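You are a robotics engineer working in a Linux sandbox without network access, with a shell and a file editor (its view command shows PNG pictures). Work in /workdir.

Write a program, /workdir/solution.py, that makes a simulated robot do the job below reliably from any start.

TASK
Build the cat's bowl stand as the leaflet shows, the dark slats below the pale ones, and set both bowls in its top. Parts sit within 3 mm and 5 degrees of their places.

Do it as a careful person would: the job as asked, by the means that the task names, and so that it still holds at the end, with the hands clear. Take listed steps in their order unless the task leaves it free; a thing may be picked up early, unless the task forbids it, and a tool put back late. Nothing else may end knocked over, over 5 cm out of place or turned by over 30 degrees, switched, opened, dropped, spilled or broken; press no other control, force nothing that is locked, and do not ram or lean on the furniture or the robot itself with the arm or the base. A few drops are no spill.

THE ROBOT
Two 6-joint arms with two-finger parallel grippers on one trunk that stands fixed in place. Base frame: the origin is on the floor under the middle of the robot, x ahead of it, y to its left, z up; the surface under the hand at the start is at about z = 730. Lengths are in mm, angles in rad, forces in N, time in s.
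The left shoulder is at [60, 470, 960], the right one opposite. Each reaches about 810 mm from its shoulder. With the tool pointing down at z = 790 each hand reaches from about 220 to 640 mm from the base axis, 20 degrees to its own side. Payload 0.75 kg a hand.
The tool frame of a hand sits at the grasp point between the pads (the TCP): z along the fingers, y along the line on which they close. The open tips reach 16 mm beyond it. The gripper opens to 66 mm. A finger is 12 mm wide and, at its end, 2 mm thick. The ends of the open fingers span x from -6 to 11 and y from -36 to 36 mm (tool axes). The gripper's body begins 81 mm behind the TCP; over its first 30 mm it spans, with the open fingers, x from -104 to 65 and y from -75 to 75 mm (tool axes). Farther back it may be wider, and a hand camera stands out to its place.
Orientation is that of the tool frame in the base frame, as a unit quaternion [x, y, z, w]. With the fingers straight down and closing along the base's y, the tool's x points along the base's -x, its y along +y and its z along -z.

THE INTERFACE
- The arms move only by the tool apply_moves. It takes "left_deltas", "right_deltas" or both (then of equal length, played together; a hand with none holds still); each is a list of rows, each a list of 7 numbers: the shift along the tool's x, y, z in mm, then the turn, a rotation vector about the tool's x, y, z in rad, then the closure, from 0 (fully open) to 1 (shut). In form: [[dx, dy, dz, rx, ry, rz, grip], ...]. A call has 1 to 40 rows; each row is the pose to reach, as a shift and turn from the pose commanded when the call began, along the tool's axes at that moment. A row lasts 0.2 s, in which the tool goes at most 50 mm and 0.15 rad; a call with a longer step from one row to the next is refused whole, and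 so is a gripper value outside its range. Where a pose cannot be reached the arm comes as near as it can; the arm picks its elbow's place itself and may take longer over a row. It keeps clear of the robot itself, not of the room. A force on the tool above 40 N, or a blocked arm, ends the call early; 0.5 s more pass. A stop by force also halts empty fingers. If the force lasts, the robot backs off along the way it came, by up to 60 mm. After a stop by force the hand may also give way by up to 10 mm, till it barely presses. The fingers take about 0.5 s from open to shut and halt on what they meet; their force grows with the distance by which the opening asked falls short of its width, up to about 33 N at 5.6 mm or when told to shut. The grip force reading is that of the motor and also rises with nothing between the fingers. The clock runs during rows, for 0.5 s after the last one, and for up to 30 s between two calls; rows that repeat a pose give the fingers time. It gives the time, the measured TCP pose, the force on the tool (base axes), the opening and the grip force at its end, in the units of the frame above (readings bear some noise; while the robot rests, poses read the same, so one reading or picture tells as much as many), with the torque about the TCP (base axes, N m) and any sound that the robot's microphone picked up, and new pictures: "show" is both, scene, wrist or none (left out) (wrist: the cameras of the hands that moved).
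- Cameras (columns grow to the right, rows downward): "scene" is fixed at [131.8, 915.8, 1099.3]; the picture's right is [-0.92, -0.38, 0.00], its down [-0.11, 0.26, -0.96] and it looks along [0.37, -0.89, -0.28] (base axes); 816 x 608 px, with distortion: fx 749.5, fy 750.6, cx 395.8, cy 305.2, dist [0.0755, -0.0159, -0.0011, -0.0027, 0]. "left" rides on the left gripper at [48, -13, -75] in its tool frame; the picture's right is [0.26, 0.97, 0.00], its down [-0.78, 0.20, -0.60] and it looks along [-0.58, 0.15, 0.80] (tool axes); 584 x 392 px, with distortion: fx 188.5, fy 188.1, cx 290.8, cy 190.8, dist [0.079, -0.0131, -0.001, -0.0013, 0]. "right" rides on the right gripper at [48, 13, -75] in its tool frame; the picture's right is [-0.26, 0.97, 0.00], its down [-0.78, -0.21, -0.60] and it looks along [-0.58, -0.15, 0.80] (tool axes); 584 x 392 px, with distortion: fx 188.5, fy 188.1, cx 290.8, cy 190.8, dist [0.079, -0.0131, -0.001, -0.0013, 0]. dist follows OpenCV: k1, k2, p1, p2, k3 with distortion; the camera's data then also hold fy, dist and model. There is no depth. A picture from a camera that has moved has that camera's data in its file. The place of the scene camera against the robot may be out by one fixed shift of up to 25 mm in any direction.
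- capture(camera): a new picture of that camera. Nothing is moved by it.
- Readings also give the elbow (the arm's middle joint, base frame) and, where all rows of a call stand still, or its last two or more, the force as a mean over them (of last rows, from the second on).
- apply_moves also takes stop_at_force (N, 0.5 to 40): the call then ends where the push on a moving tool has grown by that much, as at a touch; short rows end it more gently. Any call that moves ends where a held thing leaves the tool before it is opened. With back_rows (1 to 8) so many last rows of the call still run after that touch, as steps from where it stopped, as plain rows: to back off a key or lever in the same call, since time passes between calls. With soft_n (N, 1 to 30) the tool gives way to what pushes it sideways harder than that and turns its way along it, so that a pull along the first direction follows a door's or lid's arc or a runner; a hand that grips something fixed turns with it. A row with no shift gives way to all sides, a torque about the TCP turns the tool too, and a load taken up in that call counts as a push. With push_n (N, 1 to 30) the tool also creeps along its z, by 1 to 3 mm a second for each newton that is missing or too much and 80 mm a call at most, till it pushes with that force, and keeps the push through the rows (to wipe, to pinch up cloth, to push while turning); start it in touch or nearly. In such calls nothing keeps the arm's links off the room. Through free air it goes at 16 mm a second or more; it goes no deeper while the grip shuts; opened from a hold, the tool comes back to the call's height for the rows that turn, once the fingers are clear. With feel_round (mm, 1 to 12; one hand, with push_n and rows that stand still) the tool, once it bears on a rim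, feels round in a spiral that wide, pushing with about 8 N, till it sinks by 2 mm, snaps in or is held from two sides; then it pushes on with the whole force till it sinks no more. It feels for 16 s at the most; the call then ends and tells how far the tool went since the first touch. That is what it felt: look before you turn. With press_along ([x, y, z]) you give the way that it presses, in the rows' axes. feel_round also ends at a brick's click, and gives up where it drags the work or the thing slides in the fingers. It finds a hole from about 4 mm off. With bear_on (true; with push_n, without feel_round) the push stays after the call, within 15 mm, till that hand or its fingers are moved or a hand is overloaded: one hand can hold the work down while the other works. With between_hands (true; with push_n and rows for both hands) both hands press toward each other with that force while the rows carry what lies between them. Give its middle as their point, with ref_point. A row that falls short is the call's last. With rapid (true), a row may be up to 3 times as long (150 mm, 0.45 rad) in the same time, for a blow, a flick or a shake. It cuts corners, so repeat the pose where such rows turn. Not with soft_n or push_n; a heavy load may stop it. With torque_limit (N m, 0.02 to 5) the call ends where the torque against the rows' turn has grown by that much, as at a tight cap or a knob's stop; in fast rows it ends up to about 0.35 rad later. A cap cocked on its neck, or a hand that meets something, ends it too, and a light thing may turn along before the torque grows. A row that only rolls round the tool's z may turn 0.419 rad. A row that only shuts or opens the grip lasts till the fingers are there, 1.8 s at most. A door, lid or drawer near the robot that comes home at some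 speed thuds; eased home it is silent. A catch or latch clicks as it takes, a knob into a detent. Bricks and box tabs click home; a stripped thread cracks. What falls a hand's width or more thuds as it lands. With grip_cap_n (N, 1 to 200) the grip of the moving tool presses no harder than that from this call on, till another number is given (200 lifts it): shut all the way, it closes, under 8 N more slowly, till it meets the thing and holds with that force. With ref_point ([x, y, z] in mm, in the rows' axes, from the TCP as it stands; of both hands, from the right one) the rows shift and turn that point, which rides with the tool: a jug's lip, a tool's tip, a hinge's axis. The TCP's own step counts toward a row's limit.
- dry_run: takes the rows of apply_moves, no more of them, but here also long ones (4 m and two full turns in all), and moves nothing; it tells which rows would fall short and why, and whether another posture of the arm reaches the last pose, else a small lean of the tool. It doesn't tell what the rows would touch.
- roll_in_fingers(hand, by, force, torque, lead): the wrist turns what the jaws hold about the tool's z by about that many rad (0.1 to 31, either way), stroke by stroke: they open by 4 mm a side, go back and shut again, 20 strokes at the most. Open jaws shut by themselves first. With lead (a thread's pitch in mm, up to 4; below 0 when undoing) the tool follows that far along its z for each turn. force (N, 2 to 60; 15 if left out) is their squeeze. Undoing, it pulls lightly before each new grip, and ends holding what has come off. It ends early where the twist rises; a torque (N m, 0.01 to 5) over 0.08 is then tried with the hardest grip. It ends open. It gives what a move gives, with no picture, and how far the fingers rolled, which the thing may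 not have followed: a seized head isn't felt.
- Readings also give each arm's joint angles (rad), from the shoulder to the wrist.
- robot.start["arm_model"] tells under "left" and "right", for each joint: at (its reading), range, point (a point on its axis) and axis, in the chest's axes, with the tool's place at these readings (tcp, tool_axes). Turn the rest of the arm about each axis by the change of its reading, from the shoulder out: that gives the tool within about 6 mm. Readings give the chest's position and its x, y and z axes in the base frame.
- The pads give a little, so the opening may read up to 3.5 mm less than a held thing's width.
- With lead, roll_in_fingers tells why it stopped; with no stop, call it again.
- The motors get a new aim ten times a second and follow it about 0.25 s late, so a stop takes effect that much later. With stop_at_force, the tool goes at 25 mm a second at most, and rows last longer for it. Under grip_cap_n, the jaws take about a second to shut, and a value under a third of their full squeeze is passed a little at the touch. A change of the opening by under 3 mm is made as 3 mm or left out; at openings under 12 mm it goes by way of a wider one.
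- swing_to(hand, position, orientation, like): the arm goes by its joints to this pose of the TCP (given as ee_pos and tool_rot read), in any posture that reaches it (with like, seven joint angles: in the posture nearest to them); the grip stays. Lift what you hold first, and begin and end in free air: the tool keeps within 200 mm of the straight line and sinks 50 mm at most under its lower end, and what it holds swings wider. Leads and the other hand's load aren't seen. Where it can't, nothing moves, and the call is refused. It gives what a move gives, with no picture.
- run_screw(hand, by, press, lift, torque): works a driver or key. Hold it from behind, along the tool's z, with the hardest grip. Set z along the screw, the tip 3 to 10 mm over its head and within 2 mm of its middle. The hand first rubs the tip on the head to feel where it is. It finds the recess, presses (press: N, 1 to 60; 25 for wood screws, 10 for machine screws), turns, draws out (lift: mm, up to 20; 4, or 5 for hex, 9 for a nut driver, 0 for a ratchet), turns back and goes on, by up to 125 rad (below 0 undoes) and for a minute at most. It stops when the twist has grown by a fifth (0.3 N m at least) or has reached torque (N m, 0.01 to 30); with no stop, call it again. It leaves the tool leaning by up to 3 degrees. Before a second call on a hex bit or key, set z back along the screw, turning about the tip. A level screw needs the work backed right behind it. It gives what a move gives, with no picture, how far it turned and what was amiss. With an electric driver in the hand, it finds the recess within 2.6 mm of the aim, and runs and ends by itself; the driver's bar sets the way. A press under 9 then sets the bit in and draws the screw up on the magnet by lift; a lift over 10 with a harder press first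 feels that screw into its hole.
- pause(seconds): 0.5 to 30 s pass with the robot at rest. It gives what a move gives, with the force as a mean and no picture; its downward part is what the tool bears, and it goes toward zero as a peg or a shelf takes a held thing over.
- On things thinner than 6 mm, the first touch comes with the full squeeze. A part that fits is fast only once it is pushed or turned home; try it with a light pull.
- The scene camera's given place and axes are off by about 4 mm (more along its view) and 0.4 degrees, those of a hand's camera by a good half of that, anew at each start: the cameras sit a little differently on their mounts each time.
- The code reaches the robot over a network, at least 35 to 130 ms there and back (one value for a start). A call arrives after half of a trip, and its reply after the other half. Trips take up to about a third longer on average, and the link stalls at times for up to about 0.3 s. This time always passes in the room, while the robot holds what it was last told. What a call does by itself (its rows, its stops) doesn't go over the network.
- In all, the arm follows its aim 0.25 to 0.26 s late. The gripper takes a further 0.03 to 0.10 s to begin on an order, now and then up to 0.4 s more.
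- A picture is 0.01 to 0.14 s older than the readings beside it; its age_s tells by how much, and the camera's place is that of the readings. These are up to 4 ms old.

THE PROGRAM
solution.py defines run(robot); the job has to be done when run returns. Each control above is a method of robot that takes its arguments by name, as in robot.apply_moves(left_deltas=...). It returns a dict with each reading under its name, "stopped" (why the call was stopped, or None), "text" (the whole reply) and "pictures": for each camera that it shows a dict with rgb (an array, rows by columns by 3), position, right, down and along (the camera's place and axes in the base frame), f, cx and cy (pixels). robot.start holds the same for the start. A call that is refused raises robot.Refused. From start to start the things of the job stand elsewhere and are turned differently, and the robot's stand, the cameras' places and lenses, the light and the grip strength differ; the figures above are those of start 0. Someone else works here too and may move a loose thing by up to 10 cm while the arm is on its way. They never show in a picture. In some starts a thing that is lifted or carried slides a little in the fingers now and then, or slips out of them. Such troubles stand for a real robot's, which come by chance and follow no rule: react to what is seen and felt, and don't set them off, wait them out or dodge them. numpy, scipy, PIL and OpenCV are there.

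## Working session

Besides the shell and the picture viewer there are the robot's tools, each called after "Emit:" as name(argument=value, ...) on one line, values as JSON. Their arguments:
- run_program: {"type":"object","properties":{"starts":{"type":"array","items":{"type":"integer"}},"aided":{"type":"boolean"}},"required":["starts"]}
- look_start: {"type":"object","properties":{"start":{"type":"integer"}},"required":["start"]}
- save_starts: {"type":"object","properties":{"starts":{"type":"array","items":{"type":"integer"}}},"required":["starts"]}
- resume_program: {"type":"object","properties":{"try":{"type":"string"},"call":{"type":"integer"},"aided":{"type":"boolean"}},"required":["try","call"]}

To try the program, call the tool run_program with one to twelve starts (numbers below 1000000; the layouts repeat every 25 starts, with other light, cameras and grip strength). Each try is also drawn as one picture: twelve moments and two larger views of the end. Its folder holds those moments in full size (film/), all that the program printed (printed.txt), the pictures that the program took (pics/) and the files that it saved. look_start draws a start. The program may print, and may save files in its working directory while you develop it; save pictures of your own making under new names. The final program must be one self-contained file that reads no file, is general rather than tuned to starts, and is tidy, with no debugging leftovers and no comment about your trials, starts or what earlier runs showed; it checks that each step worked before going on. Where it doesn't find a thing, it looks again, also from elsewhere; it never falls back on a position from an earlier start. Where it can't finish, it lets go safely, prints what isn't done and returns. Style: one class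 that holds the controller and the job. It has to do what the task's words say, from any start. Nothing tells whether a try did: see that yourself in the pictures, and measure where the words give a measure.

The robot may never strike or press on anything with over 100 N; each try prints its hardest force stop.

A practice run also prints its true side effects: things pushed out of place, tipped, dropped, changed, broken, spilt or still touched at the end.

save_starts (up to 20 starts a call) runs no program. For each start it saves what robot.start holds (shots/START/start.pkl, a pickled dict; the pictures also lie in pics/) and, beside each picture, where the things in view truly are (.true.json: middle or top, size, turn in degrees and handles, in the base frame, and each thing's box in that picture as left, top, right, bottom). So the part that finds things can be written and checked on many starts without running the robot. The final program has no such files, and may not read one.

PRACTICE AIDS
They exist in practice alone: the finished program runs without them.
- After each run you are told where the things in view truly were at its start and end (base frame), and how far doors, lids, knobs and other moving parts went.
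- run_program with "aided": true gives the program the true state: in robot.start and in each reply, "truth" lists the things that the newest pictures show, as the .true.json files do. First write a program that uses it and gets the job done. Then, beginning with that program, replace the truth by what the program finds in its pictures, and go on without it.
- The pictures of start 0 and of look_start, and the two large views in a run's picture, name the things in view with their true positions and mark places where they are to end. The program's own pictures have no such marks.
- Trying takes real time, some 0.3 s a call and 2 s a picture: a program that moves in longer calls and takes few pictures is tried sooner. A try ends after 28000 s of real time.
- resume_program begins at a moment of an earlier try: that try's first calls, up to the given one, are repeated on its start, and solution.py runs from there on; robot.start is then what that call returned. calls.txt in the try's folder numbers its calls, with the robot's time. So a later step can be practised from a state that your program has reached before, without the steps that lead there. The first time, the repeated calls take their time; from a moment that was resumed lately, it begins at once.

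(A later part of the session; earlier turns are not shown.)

Emit:
run_program(starts=[0], aided=true)

```text
start 0: the program ran to its end; ended at 42 s after 50 calls; force stops 0; side effects: none; picture: runs/004_start0/film.png
truly, at the start (base frame, mm): grooved leg middle [363.0, 1.0, 789.0], turned 160.0 degrees; grooved leg middle [451.0, 145.0, 756.0], turned -173.0 degrees; grooved leg middle [355.0, 85.0, 789.0], turned -116.0 degrees; grooved leg middle [448.0, -105.0, 756.0], turned 70.0 degrees; dark side slat middle [515.0, -140.0, 758.0], turned 0.0 degrees; dark side slat middle [515.0, -206.0, 758.0], turned 0.0 degrees; pale side slat middle [515.0, -172.0, 758.0], turned 0.0 degrees; pale side slat middle [515.0, -240.0, 758.0], turned 0.0 degrees; end panel middle [435.0, 480.0, 774.0], turned 0.0 degrees; end panel middle [575.0, 480.0, 774.0], turned 0.0 degrees; stand top middle [520.0, 360.0, 768.0], turned 0.0 degrees; cat bowl middle [418.0, -364.0, 763.0], turned -62.0 degrees; cat bowl middle [590.0, -323.0, 763.0], turned -90.0 degrees; stand plinth middle [560.0, 62.0, 753.0], turned -90.0 degrees; bowl stand job board middle [595.0, 62.0, 745.0], turned -90.0 degrees
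truly, at the end (base frame, mm): grooved leg middle [363.0, 1.0, 789.0], turned 160.0 degrees; grooved leg middle [451.0, 145.0, 756.0], turned -173.0 degrees; grooved leg middle [355.0, 85.0, 789.0], turned -116.0 degrees; grooved leg middle [448.0, -105.0, 756.0], turned 70.0 degrees; dark side slat middle [515.0, -140.0, 758.0], turned 0.0 degrees; dark side slat middle [515.0, -206.0, 758.0], turned 0.0 degrees; pale side slat middle [515.0, -172.0, 758.0], turned 0.0 degrees; pale side slat middle [515.0, -240.0, 758.0], turned 0.0 degrees; end panel middle [435.0, 480.0, 774.0], turned 0.0 degrees; end panel middle [575.0, 480.0, 774.0], turned 0.0 degrees; stand top middle [520.0, 360.0, 768.0], turned 0.0 degrees; cat bowl middle [418.0, -364.0, 763.0], turned -62.0 degrees; cat bowl middle [590.0, -323.0, 763.0], turned -90.0 degrees; scrap tray middle [612.0, -450.0, 741.0], turned -90.0 degrees; clogged filter middle [695.0, -450.0, 747.0], turned -90.0 degrees; baffle nut middle [790.0, -450.0, 833.0], turned -90.0 degrees
/workdir/runs/004_start0 3.13.15 (main, Aug  5 2026, 12:25:43) [GCC 15.3.0] 2 ['Refused', 'start']
right [330, -350, 1000] [330.2, -349.0, 994.4] [-0.46  1.15  0.  ] 1.4 [3.1, 2.1, 1.7] None
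dict_keys(['stopped', 'text', 'taken', 'truth', 'pictures'])
taken
left [330, 100, 920] [330.0, 100.8, 918.5] [ 0.34  0.23 -0.23] 2.7 [0.9, -0.3, 0.3] None
left [330, 100, 870] [330.0, 100.7, 868.0] [ 0.34  0.23 -0.23] 3.8 [0.4, -0.3, 1.2] None
left [400, 140, 880] [395.9, 142.9, 873.1] [0.71 0.88 0.34] 5.2 [-4.5, 3.4, -0.1] None
left [450, 145, 850] [446.2, 149.3, 842.6] [ 0.57  0.69 -0.34] 6.5 [-4.1, 3.5, 0.9] None
left [450, 145, 850] [446.9, 148.7, 842.7] [0.73 0.89 0.4 ] 8.6 [-3.8, 3.7, 1.1] None
left [500, 200, 830] [494.1, 202.5, 822.4] [ 0.69  1.15 -0.34] 10.6 [-4.8, 3.3, 0.7] None
left [520, 150, 900] [512.9, 153.6, 873.1] [1.64 2.79 0.04] 11.9 [1.6, 0.4, -2.9] None
left [600, 200, 860] [598.6, 200.9, 855.1] [0.44 0.82 0.12] 13.3 [1.1, 0.0, 1.6] None
left [450, 300, 920] [450.1, 300.3, 907.0] [1.15 1.03 0.11] 14.8 [4.3, -2.7, -0.5] None
left [450, 400, 900] [448.0, 400.8, 889.5] [0.23 1.95 0.34] 16.0 [4.8, -0.8, -1.1] None
left [550, 400, 900] [544.9, 398.7, 892.8] [0.   1.03 0.11] 17.5 [-6.1, 0.3, -0.2] None
left [500, 450, 900] [497.7, 448.1, 886.6] [ 0.08  1.86 -0.32] 19.5 [3.6, 0.3, -1.1] None
left [500, 480, 900] [497.3, 479.5, 886.4] [-0.08  1.86 -0.16] 22.8 [2.9, 0.1, -0.3] None
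left [400, 300, 900] [398.4, 300.2, 889.8] [0.57 1.54 0.16] 24.3 [3.2, -2.0, -0.4] None
left [330, 350, 1000] [331.2, 348.6, 993.9] [ 0.46  1.03 -0.23] 26.3 [3.6, -2.2, 0.4] None
right [400, -330, 900] [394.1, -331.1, 896.0] [-0.46  1.26 -0.11] 27.6 [-3.7, -0.5, 0.4] None
right [450, -200, 880] [445.6, -202.4, 873.2] [-0.57  0.92  0.11] 29.1 [-3.3, -1.8, 0.5] None
right [500, -250, 860] [495.6, -251.0, 853.6] [-0.49  0.97 -0.16] 31.3 [-3.7, -1.2, 0.7] None
right [450, -110, 850] [447.4, -114.2, 842.4] [-0.57  0.69  0.11] 33.6 [-3.9, -4.1, 0.1] None
right [450, -110, 850] [447.5, -113.8, 842.5] [-0.53  0.75 -0.36] 35.5 [-2.8, -2.7, 0.7] None
right [350, -30, 890] [343.7, -32.6, 866.5] [-2.15  1.67  0.57] 36.7 [0.2, 1.6, -3.3] None
right [500, -76, 860] [498.1, -77.9, 855.1] [-0.4   0.63 -0.32] 38.4 [0.9, 0.8, 1.9] None
right [618, -76, 870] [615.2, -81.3, 858.0] [-0.95  1.57 -0.39] 39.8 [-3.6, -3.6, 0.5] None
right [550, -320, 880] [547.5, -322.0, 860.9] [-0.8   1.72  0.11] 41.5 [6.5, 2.2, -1.1] None
```

```bash
cd /workdir; ls runs/004_start0 runs/004_start0/pics | head -30; head -8 runs/004_start0/calls.txt; cat > dev/mont.py <<'EOF'
import sys
from PIL import Image, ImageDraw
def mont(files, out, cols=3, scale=1.0):
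    ims=[Image.open(f).convert('RGB') for f in files]
    w=int(max(i.width for i in ims)*scale); h=int(max(i.height for i in ims)*scale)
    M=Image.new('RGB',(cols*w,((len(ims)+cols-1)//cols)*h))
    for k,(im,f) in enumerate(zip(ims,files)):
        im=im.resize((int(im.width*scale),int(im.height*scale)),Image.LANCZOS)
        ImageDraw.Draw(im).text((4,4),f.split('/')[-1],fill=(255,0,0))
        M.paste(im,((k%cols)*w,(k//cols)*h))
    M.save(out)
if __name__=='__main__':
    mont(sys.argv[4:],sys.argv[1],int(sys.argv[2]),float(sys.argv[3]))
EOF
python3 dev/mont.py v/a.png 3 1.0 $(ls runs/004_start0/pics/*.png | head -12)
python3 -c "
import pickle
L=pickle.load(open('runs/004_start0/log.pkl','rb'))
print(L[1][1]['text']); print(L[1][1].keys()); print(L[1][1]['truth'] if 'truth' in L[1][1] else None); print(L[2][1]['truth'][:2], L[2][1]['taken'])
"; python3 -c "import numba" ; python3 -c "import torch"; which gcc; pip list 2>/dev/null | head -30
```

```text
runs/004_start0:
calls.txt
film
film.png
log.pkl
pics
printed.txt
solution.py

runs/004_start0/pics:
000_left.json
000_left.png
000_right.json
000_right.png
000_scene.json
000_scene.png
002_right.json
002_right.png
004_left.json
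004_left.png
006_left.json
006_left.png
009_left.json
009_left.png
011_left.json
011_left.png
013_left.json
013_left.png
016_left.json
016_left.png
1 1.4 s swing_to
2 1.5 s capture
3 2.7 s swing_to
4 2.8 s capture
5 3.8 s swing_to
6 3.9 s capture
7 5.2 s swing_to
8 5.4 s capture
time: 1.4
left_ee_pos: [335.7, 107.0, 1005.2]
left_tool_rot: [0.003, 1.0, 0.007, -0.006]
left_wrist_force: [-0.5, 1.9, -0.8]
left_moment: [-0.11, 0.0, 0.0]
left_opening: 65.9
left_grip_force: 0.0
left_joint angles: [0.922, 0.354, 0.0, 1.269, 0.002, 1.538, 0.915]
left_elbow: [156.9, 343.0, 1220.9]
right_ee_pos: [330.2, -349.0, 994.4]
right_tool_rot: [0.0, 1.0, -0.004, -0.01]
right_wrist_force: [3.1, 2.1, 1.7]
right_moment: [-0.05, 0.06, 0.0]
right_opening: 65.9
right_grip_force: 0.2
right_joint angles: [0.421, -0.166, 0.0, 1.977, 0.002, 1.353, 0.421]
right_elbow: [68.0, -466.0, 1266.0]
chest position: [-0.1, 0.1, 960.0]
chest axes: [[1.0, -0.0001, 0.0], [0.0001, 1.0, 0.0], [0.0, 0.0, 1.0]]
dict_keys(['stopped', 'text', 'time', 'left_ee_pos', 'left_tool_rot', 'left_wrist_force', 'left_moment', 'left_opening', 'left_grip_force', 'left_joint angles', 'left_elbow', 'right_ee_pos', 'right_tool_rot', 'right_wrist_force', 'right_moment', 'right_opening', 'right_grip_force', 'right_joint angles', 'right_elbow', 'chest position', 'chest axes', 'truth', 'pictures'])
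[{'name': 'grooved leg', 'centre': [363.0, 1.0, 789.0], 'size': [28.0, 28.0, 94.0], 'yaw': 160.0, 'tilt': 0, 'foot_top_z': [742.0, 836.0]}, {'name': 'grooved leg', 'centre': [451.0, 145.0, 756.0], 'size': [28.0, 28.0, 94.0], 'yaw': -173.0, 'tilt': 90, 'foot_top_z': [742.0, 770.0]}, {'name': 'grooved leg', 'centre': [355.0, 85.0, 789.0], 'size': [28.0, 28.0, 94.0], 'yaw': -116.0, 'tilt': 0, 'foot_top_z': [742.0, 836.0]}, {'name': 'grooved leg', 'centre': [448.0, -105.0, 756.0], 'size': [28.0, 28.0, 94.0], 'yaw': 70.0, 'tilt': 90, 'foot_top_z': [742.0, 770.0]}, {'name': 'dark side slat', 'centre': [515.0, -140.0, 758.0], 'size': [261.0, 8.0, 32.0], 'yaw': 0.0, 'tilt': 11, 'foot_top_z': [742.0, 774.0]}, {'name': 'dark side slat', 'centre': [515.0, -206.0, 758.0], 'size': [261.0, 8.0, 32.0], 'yaw': 0.0, 'tilt': 0, 'foot_top_z': [742.0, 774.0]}, {'name': 'pale side slat', 'centre': [515.0, -172.0, 758.0], 'size': [261.0, 8.0, 32.0], 'yaw': 0.0, 'tilt': 0, 'foot_top_z': [742.0, 774.0]}, {'name': 'pale side slat', 'centre': [515.0, -240.0, 758.0], 'size': [261.0, 8.0, 32.0], 'yaw': 0.0, 'tilt': 0, 'foot_top_z': [742.0, 774.0]}, {'name': 'end panel', 'centre': [435.0, 480.0, 774.0], 'size': [101.0, 8.0, 63.0], 'yaw': 0.0, 'tilt': 0, 'foot_top_z': [742.0, 805.0]}, {'name': 'end panel', 'centre': [575.0, 480.0, 774.0], 'size': [101.0, 8.0, 63.0], 'yaw': 0.0, 'tilt': 0, 'foot_top_z': [742.0, 805.0]}, {'name': 'stand top', 'centre': [520.0, 360.0, 768.0], 'size': [320.0, 160.0, 16.0], 'yaw': 0.0, 'tilt': 0, 'foot_top_z': [760.0, 776.0]}, {'name': 'cat bowl', 'centre': [418.0, -364.0, 763.0], 'size': [117.0, 114.0, 43.0], 'yaw': -62.0, 'tilt': 0, 'foot_top_z': [742.0, 785.0]}, {'name': 'cat bowl', 'centre': [590.0, -323.0, 763.0], 'size': [117.0, 114.0, 43.0], 'yaw': -90.0, 'tilt': 0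, 'foot_top_z': [742.0, 785.0]}, {'name': 'stand plinth', 'centre': [560.0, 62.0, 753.0], 'size': [320.0, 160.0, 23.0], 'yaw': -90.0, 'tilt': 0, 'foot_top_z': [742.0, 765.0]}, {'name': 'bowl stand job board', 'centre': [595.0, 62.0, 745.0], 'size': [900.0, 540.0, 30.0], 'yaw': -90.0, 'tilt': 0, 'foot_top_z': [730.0, 760.0]}, {'name': 'scrap tray', 'centre': [612.0, -450.0, 741.0], 'size': [100.0, 80.0, 22.0], 'yaw': -90.0, 'tilt': 0, 'foot_top_z': [730.0, 752.0]}]
[{'name': 'grooved leg', 'centre': [363.0, 1.0, 789.0], 'size': [28.0, 28.0, 94.0], 'yaw': 160.0, 'tilt': 0, 'foot_top_z': [742.0, 836.0]}, {'name': 'grooved leg', 'centre': [451.0, 145.0, 756.0], 'size': [28.0, 28.0, 94.0], 'yaw': -173.0, 'tilt': 90, 'foot_top_z': [742.0, 770.0]}] Traceback (most recent call last):
  File "<string>", line 1, in <module>
    import numba
ModuleNotFoundError: No module named 'numba'
Traceback (most recent call last):
  File "<string>", line 1, in <module>
    import torch
ModuleNotFoundError: No module named 'torch'
which: no gcc in (/usr/local/sbin:/usr/local/bin:/usr/sbin:/usr/bin:/sbin:/bin)
```

View /workdir/v/a.png

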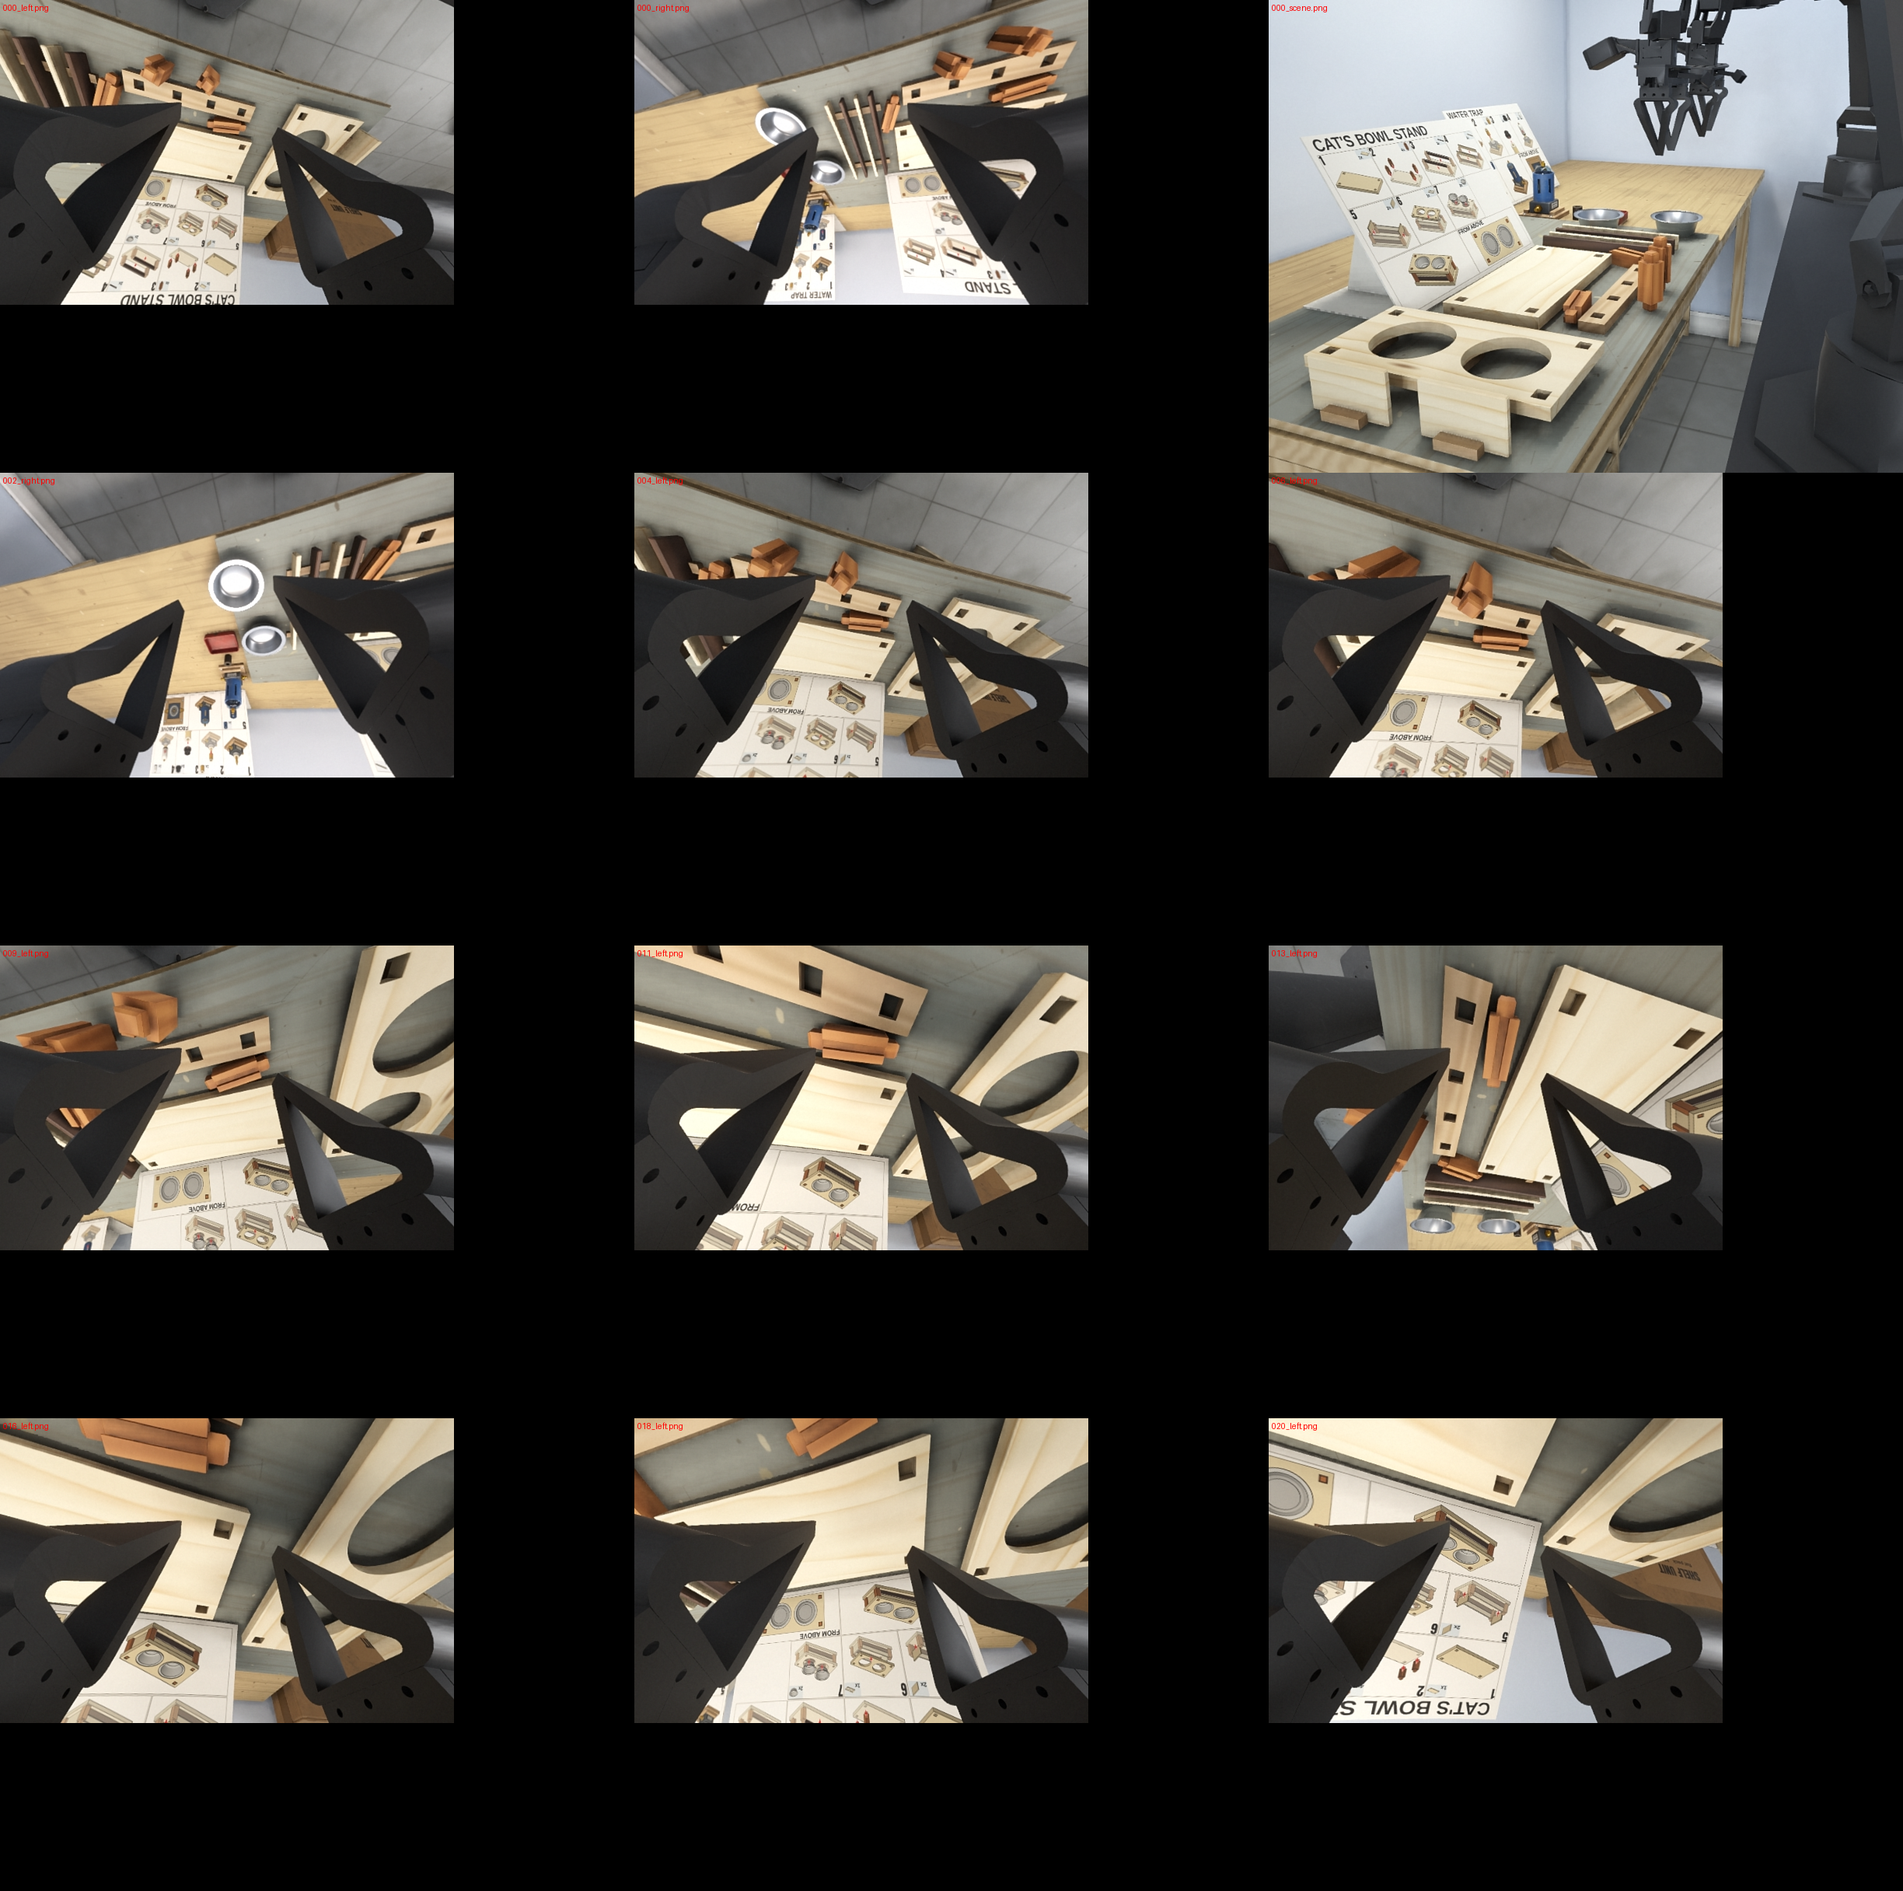

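```bash
cd /workdir; ls runs/004_start0/pics/*.png | tail -n +13 | xargs -n1 basename | tr '\n' ' '; F=($(ls runs/004_start0/pics/*.png | tail -n +13)); python3 dev/mont.py v/a.png 3 1.0 ${F[1]} ${F[3]} ${F[4]} ${F[5]} ${F[8]} ${F[9]} ${F[11]} ${F[12]} ${F[15]}
```

```text
022_left.png 025_left.png 027_left.png 029_left.png 032_left.png 034_left.png 036_left.png 038_right.png 041_right.png 043_right.png 045_right.png 048_right.png 050_right.png 052_right.png 054_right.png 057_right.png 
```

View /workdir/v/a.png

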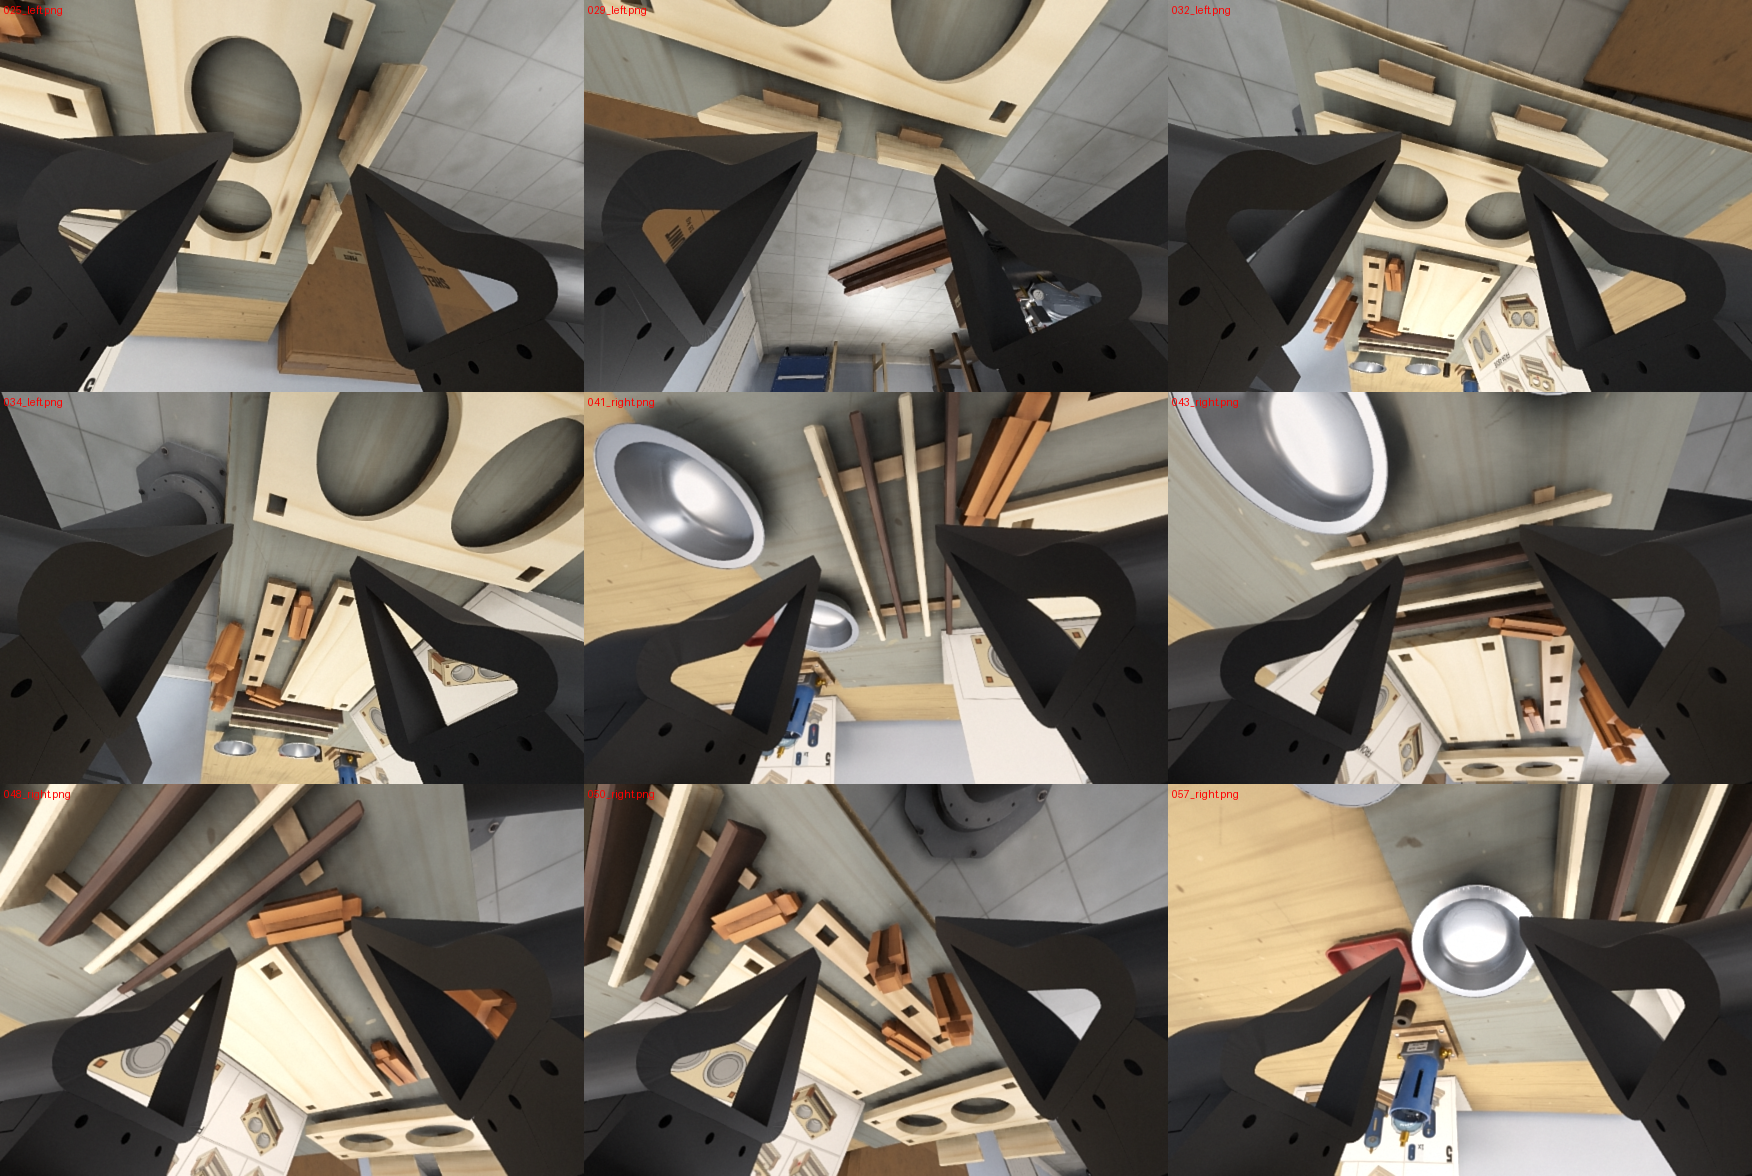

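```bash
cd /workdir; python3 -c "
from PIL import Image
P='runs/004_start0/pics/'
C=[('009_left',(120,40,250,140)),('011_left',(215,70,355,175)),('016_left',(80,0,310,110)),('013_left',(240,55,370,195)),('048_right',(235,85,375,185)),('050_right',(265,125,405,275)),('041_right',(360,0,490,140)),('000_scene',(455,295,545,405))]
M=Image.new('RGB',(2000,1000))
for k,(f,b) in enumerate(C):
    im=Image.open(P+f+'.png').crop(b); s=500/max(im.size)
    M.paste(im.resize((int(im.width*s),int(im.height*s)),Image.BICUBIC),((k%4)*500,(k//4)*500))
M.save('v/a.png')
"
```

```text
(no output)
```

View /workdir/v/a.png

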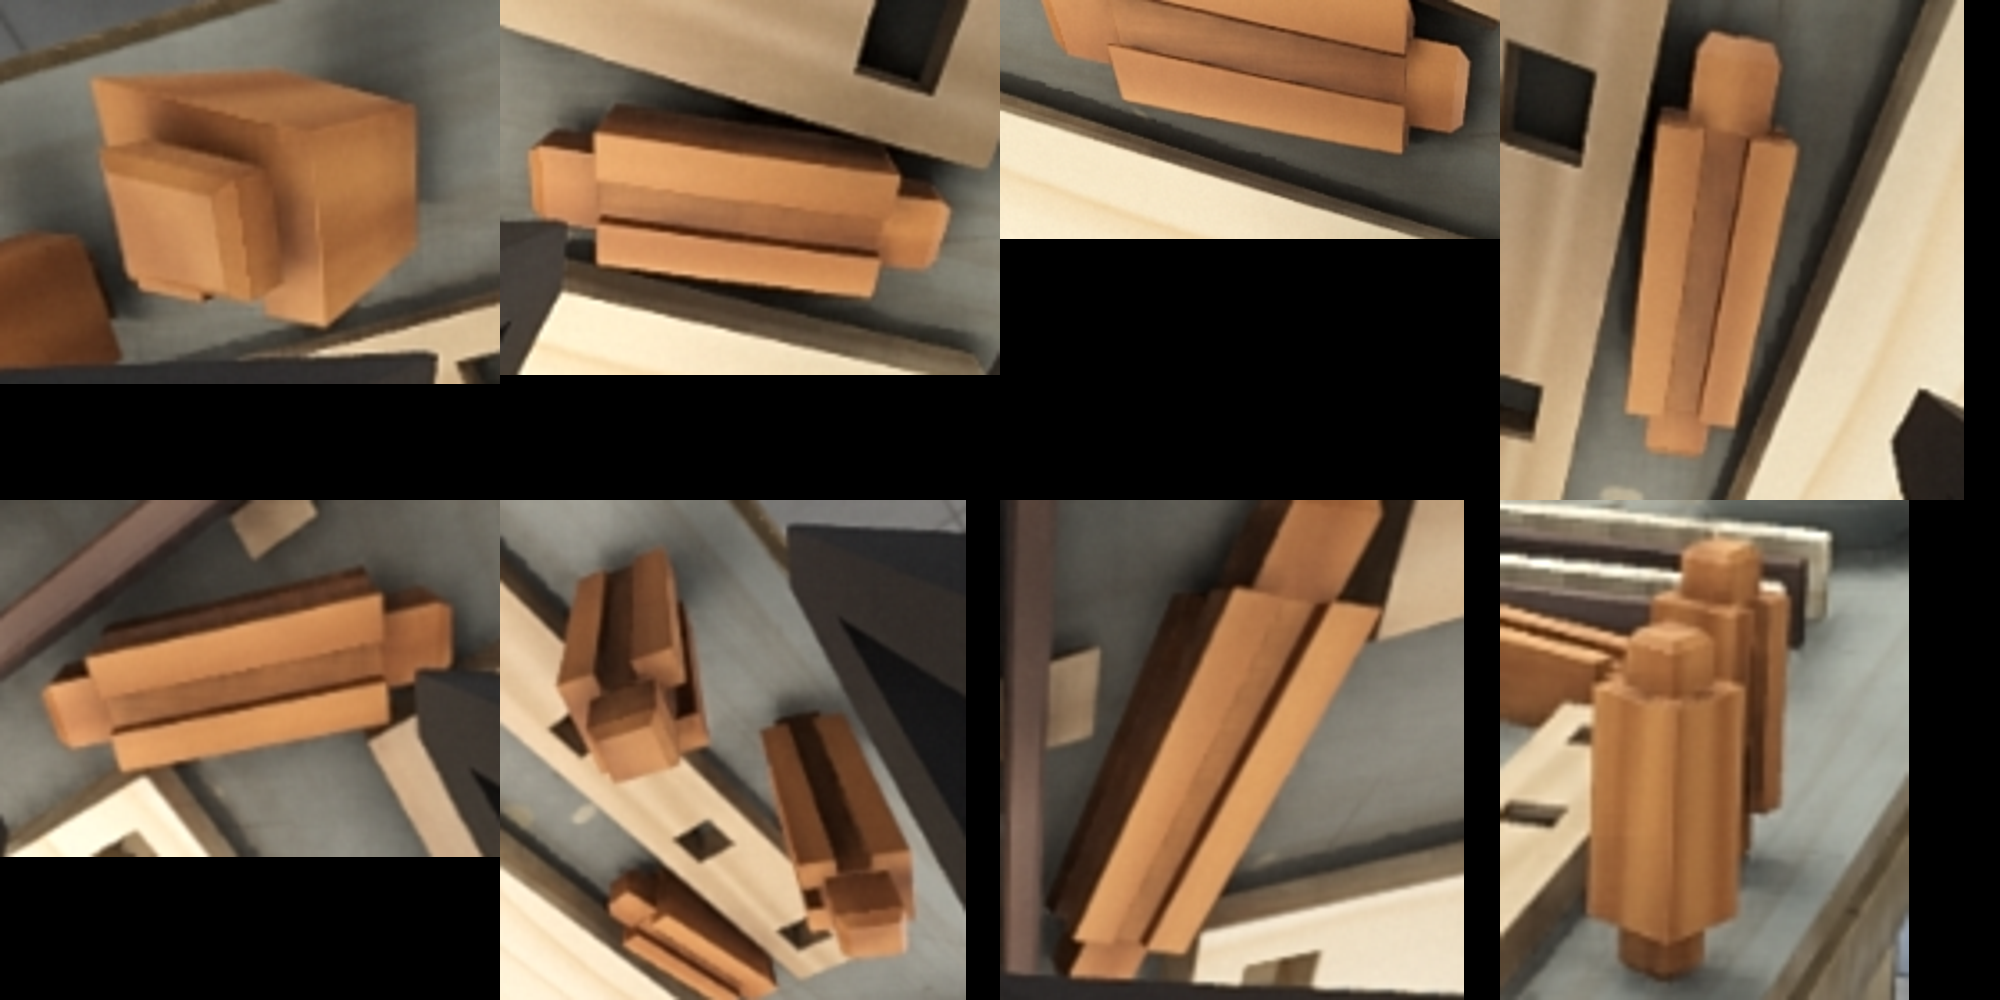

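```bash
cd /workdir
cat > dev/geo.py <<'EOF'
import numpy as np
from scipy.spatial.transform import Rotation

# ---------------------------------------------------------------- rigid motions

EX, EY, EZ = np.eye(3)
rad = np.radians


def unit(v):
    v = np.asarray(v, float)
    return v / np.maximum(np.linalg.norm(v, axis=-1, keepdims=True), 1e-12)


def turn(vector):
    """Rotation matrices of rotation vectors."""
    vector = np.asarray(vector, float)
    return Rotation.from_rotvec(vector.reshape(-1, 3)).as_matrix().reshape(vector.shape + (3,))


def turn_of(matrix):
    """Rotation vectors of rotation matrices (or of poses)."""
    matrix = np.asarray(matrix)[..., :3, :3]
    return Rotation.from_matrix(matrix.reshape(-1, 3, 3)).as_rotvec().reshape(matrix.shape[:-1])


def pose(place=(0, 0, 0), axes=np.eye(3)):
    """4 x 4 poses from places and rotation matrices."""
    place, axes = np.asarray(place, float), np.asarray(axes, float)
    out = np.zeros(np.broadcast_shapes(place.shape[:-1], axes.shape[:-2]) + (4, 4))
    out[..., :3, :3], out[..., :3, 3], out[..., 3, 3] = axes, place, 1.0
    return out


def spin(axis, angle):
    """Poses that only turn about an axis through the origin."""
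    return pose(axes=turn(np.multiply.outer(angle, axis)))


def inverse(T):
    back = np.swapaxes(T[..., :3, :3], -1, -2)
    return pose(-(back @ T[..., :3, 3:])[..., 0], back)


def carry(T, points):
    """Points (n, 3) of a frame, in the frame that the pose T is given in."""
    return points @ np.swapaxes(T[..., :3, :3], -1, -2) + T[..., None, :3, 3]


def nudge(T, step):
    """T shifted by step[:3] and turned about its own origin by step[3:], both in outer axes."""
    step = np.asarray(step, float)
    return pose(T[..., :3, 3] + step[..., :3], turn(step[..., 3:]) @ T[..., :3, :3])


def gap(A, B):
    """The step that nudges B onto A."""
    return np.concatenate([A[..., :3, 3] - B[..., :3, 3],
                           turn_of(A[..., :3, :3] @ np.swapaxes(B[..., :3, :3], -1, -2))], -1)


def shifted(T, shift):
    return pose(T[..., :3, 3] + shift, T[..., :3, :3])


def skew(v):
    return np.cross(np.eye(3), v)


# ---------------------------------------------------------------- arm kinematics
# Joints: waist, shoulder, elbow, forearm roll, wrist pitch, wrist roll. With all
# six at zero the arm points straight up.

JOINT_AXES = np.array([EZ, EY, EY, EZ, EY, EZ])


def link_poses(arm, q):
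    """Poses of the six joints' frames and of the tool, (..., 7, 4, 4)."""
    q = np.asarray(q, float)
    lengths = [0, 0, arm.upper, 0, arm.fore, 0]
    T, out = pose(arm.shoulder), []
    for j in range(6):
        T = T @ pose(lengths[j] * EZ) @ spin(JOINT_AXES[j], q[..., j])
        out.append(T)
    return np.stack(out + [T @ pose(arm.tool * EZ)], -3)


def tool_pose(arm, q):
    return link_poses(arm, q)[..., 6, :, :]


def jacobian(arm, q):
    """Shift and turn of the tool for each joint's turn, (..., 6, 6)."""
    links = link_poses(arm, q)
    axes = (links[..., :6, :3, :3] @ JOINT_AXES[..., None])[..., 0]
    lever = links[..., 6:, :3, 3] - links[..., :6, :3, 3]
    return np.swapaxes(np.concatenate([np.cross(axes, lever), axes], -1), -1, -2)


def joints_for(arm, T):
    """Elbow-up joint angles for tool poses, and the wrist's distance from the shoulder."""
    wrist = T[..., :3, 3] - arm.tool * T[..., :3, 2] - arm.shoulder
    span = np.linalg.norm(wrist, axis=-1)
    waist = np.arctan2(wrist[..., 1], wrist[..., 0])
    elbow = np.arccos(np.clip((span ** 2 - arm.upper ** 2 - arm.fore ** 2) / (2 * arm.upper * arm.fore), -1, 1))
    shoulder = np.arccos(wrist[..., 2] / span) - np.arctan2(arm.fore * np.sin(elbow),
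                                                            arm.upper + arm.fore * np.cos(elbow))
    W = inverse(spin(EZ, waist) @ spin(EY, shoulder + elbow)) @ T
    return np.stack([waist, shoulder, elbow, np.arctan2(W[..., 1, 2], W[..., 0, 2]),
                     np.arccos(np.clip(W[..., 2, 2], -1, 1)),
                     np.arctan2(W[..., 2, 1], -W[..., 2, 0])], -1), span


def tool_at(place, heading=0.0, lean=0.0):
    """Tool pointing down, then leaned toward the heading; its camera trails behind."""
    return pose(place) @ spin(EZ, heading) @ spin(EY, np.pi - np.asarray(lean))
EOF
cat > solution.py <<'EOF'
import pickle, sys
sys.path.insert(0, '/workdir/dev')
from geo import *
from types import SimpleNamespace as NS

def run(robot):
    log = []
    arms = {h: NS(shoulder=np.array([60, s * 470, 960.]), upper=305.94, fore=300., tool=199.8) for h, s in (('left', 1), ('right', -1))}
    cmd = {}
    grip = {'left': 0., 'right': 0.}
    def rec(tag, r, **k):
        log.append((tag, r, k)); return r
    rec('start', robot.start)
    def go(hand, T):
        r = robot.swing_to(hand=hand, position=T[:3, 3].tolist(), orientation=Rotation.from_matrix(T[:3, :3]).as_quat().tolist())
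        cmd[hand] = T
        return rec('swing', r, hand=hand, T=T)
    def mv(hand, Ts, tag='mv', **k):
        rows = []
        for T in Ts:
            D = inverse(cmd[hand]) @ T
            rows.append([*D[:3, 3], *turn_of(D), grip[hand]])
        r = robot.apply_moves(**{hand + '_deltas': [[float(x) for x in r] for r in rows]}, **k)
        cmd[hand] = Ts[-1]
        return rec(tag, r, hand=hand, T=Ts[-1])
    def cap(c, tag='cap'):
        rec(tag, robot.capture(camera=c), hand=c)
    go('right', tool_at([330, -350, 1000]))
    go('left', tool_at([540, 120, 900], rad(-20), rad(50)))
    for g in (0, .2, .4, .6, .8, .88, 1):
        grip['left'] = g
        mv('left', [cmd['left']] * 4, 'fing', show='wrist')
    grip['left'] = 0
    mv('left', [cmd['left']] * 4)
    # friction of each joint
    for T in (tool_at([500, 200, 900], 0, rad(10)), tool_at([600, 130, 900], rad(-60), rad(45))):
        go('left', T)
        q0, _ = joints_for(arms['left'], T)
        for k in list(range(1, 9)) + list(range(7, -9, -1)) + list(range(-7, 1)):
            q = q0 + k * np.array([.003, .003, -.004, .008, .008, .008])
            mv('left', [tool_pose(arms['left'], q)], 'fric')
            if k in (8, -8, 0):
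                cap('left', 'fcap')
        rec('pause', robot.pause(seconds=5), hand='left', T=cmd['left'])
    # the grippers as seen by each other
    go('left', tool_at([400, 60, 960], 0, 0))
    go('right', tool_at([400, -130, 1000], rad(90), rad(80)))
    cap('right', 'side'); cap('scene', 'side')
    go('left', tool_at([400, 60, 960], rad(-90), 0))
    cap('right', 'side'); cap('scene', 'side')
    grip['left'] = 1
    mv('left', [cmd['left']] * 4)
    cap('right', 'side'); cap('scene', 'side')
    go('right', tool_at([330, -350, 1000]))
    go('left', tool_at([330, 560, 900], rad(20), 0))
    cap('scene', 'side')
    grip['left'] = 0
    mv('left', [cmd['left']] * 4)
    go('left', tool_at([330, 560, 900], rad(110), 0))
    cap('scene', 'side')
    go('right', tool_at([500, -100, 900], rad(40), rad(50)))
    for g in (0, .3, .6, .88, 1):
        grip['right'] = g
        mv('right', [cmd['right']] * 4, 'fing', show='wrist')
    pickle.dump(log, open('log.pkl', 'wb'))
EOF
```

```text
(no output)
```

Emit:
run_program(starts=[0])

```text
start 0: the program ran to its end; ended at 115 s after 108 calls; force stops 0; side effects: none; picture: runs/005_start0/film.png
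truly, at the start (base frame, mm): grooved leg middle [363.0, 1.0, 789.0], turned 160.0 degrees; grooved leg middle [451.0, 145.0, 756.0], turned -173.0 degrees; grooved leg middle [355.0, 85.0, 789.0], turned -116.0 degrees; grooved leg middle [448.0, -105.0, 756.0], turned 70.0 degrees; dark side slat middle [515.0, -140.0, 758.0], turned 0.0 degrees; dark side slat middle [515.0, -206.0, 758.0], turned 0.0 degrees; pale side slat middle [515.0, -172.0, 758.0], turned 0.0 degrees; pale side slat middle [515.0, -240.0, 758.0], turned 0.0 degrees; end panel middle [435.0, 480.0, 774.0], turned 0.0 degrees; end panel middle [575.0, 480.0, 774.0], turned 0.0 degrees; stand top middle [520.0, 360.0, 768.0], turned 0.0 degrees; cat bowl middle [418.0, -364.0, 763.0], turned -62.0 degrees; cat bowl middle [590.0, -323.0, 763.0], turned -90.0 degrees; stand plinth middle [560.0, 62.0, 753.0], turned -90.0 degrees; bowl stand job board middle [595.0, 62.0, 745.0], turned -90.0 degrees
truly, at the end (base frame, mm): grooved leg middle [363.0, 1.0, 789.0], turned 160.0 degrees; grooved leg middle [451.0, 145.0, 756.0], turned -173.0 degrees; grooved leg middle [355.0, 85.0, 789.0], turned -116.0 degrees; grooved leg middle [448.0, -105.0, 756.0], turned 70.0 degrees; dark side slat middle [515.0, -140.0, 758.0], turned 0.0 degrees; dark side slat middle [515.0, -206.0, 758.0], turned 0.0 degrees; pale side slat middle [515.0, -172.0, 758.0], turned 0.0 degrees; pale side slat middle [515.0, -240.0, 758.0], turned 0.0 degrees; end panel middle [435.0, 480.0, 774.0], turned 0.0 degrees; end panel middle [575.0, 480.0, 774.0], turned 0.0 degrees; stand top middle [520.0, 360.0, 768.0], turned 0.0 degrees; cat bowl middle [418.0, -364.0, 763.0], turned -62.0 degrees; cat bowl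 middle [590.0, -323.0, 763.0], turned -90.0 degrees; stand plinth middle [560.0, 62.0, 753.0], turned -90.0 degrees; bowl stand job board middle [595.0, 62.0, 745.0], turned -90.0 degrees; bowl stand leaflet middle [766.0, 62.0, 875.0], turned -90.0 degrees
```

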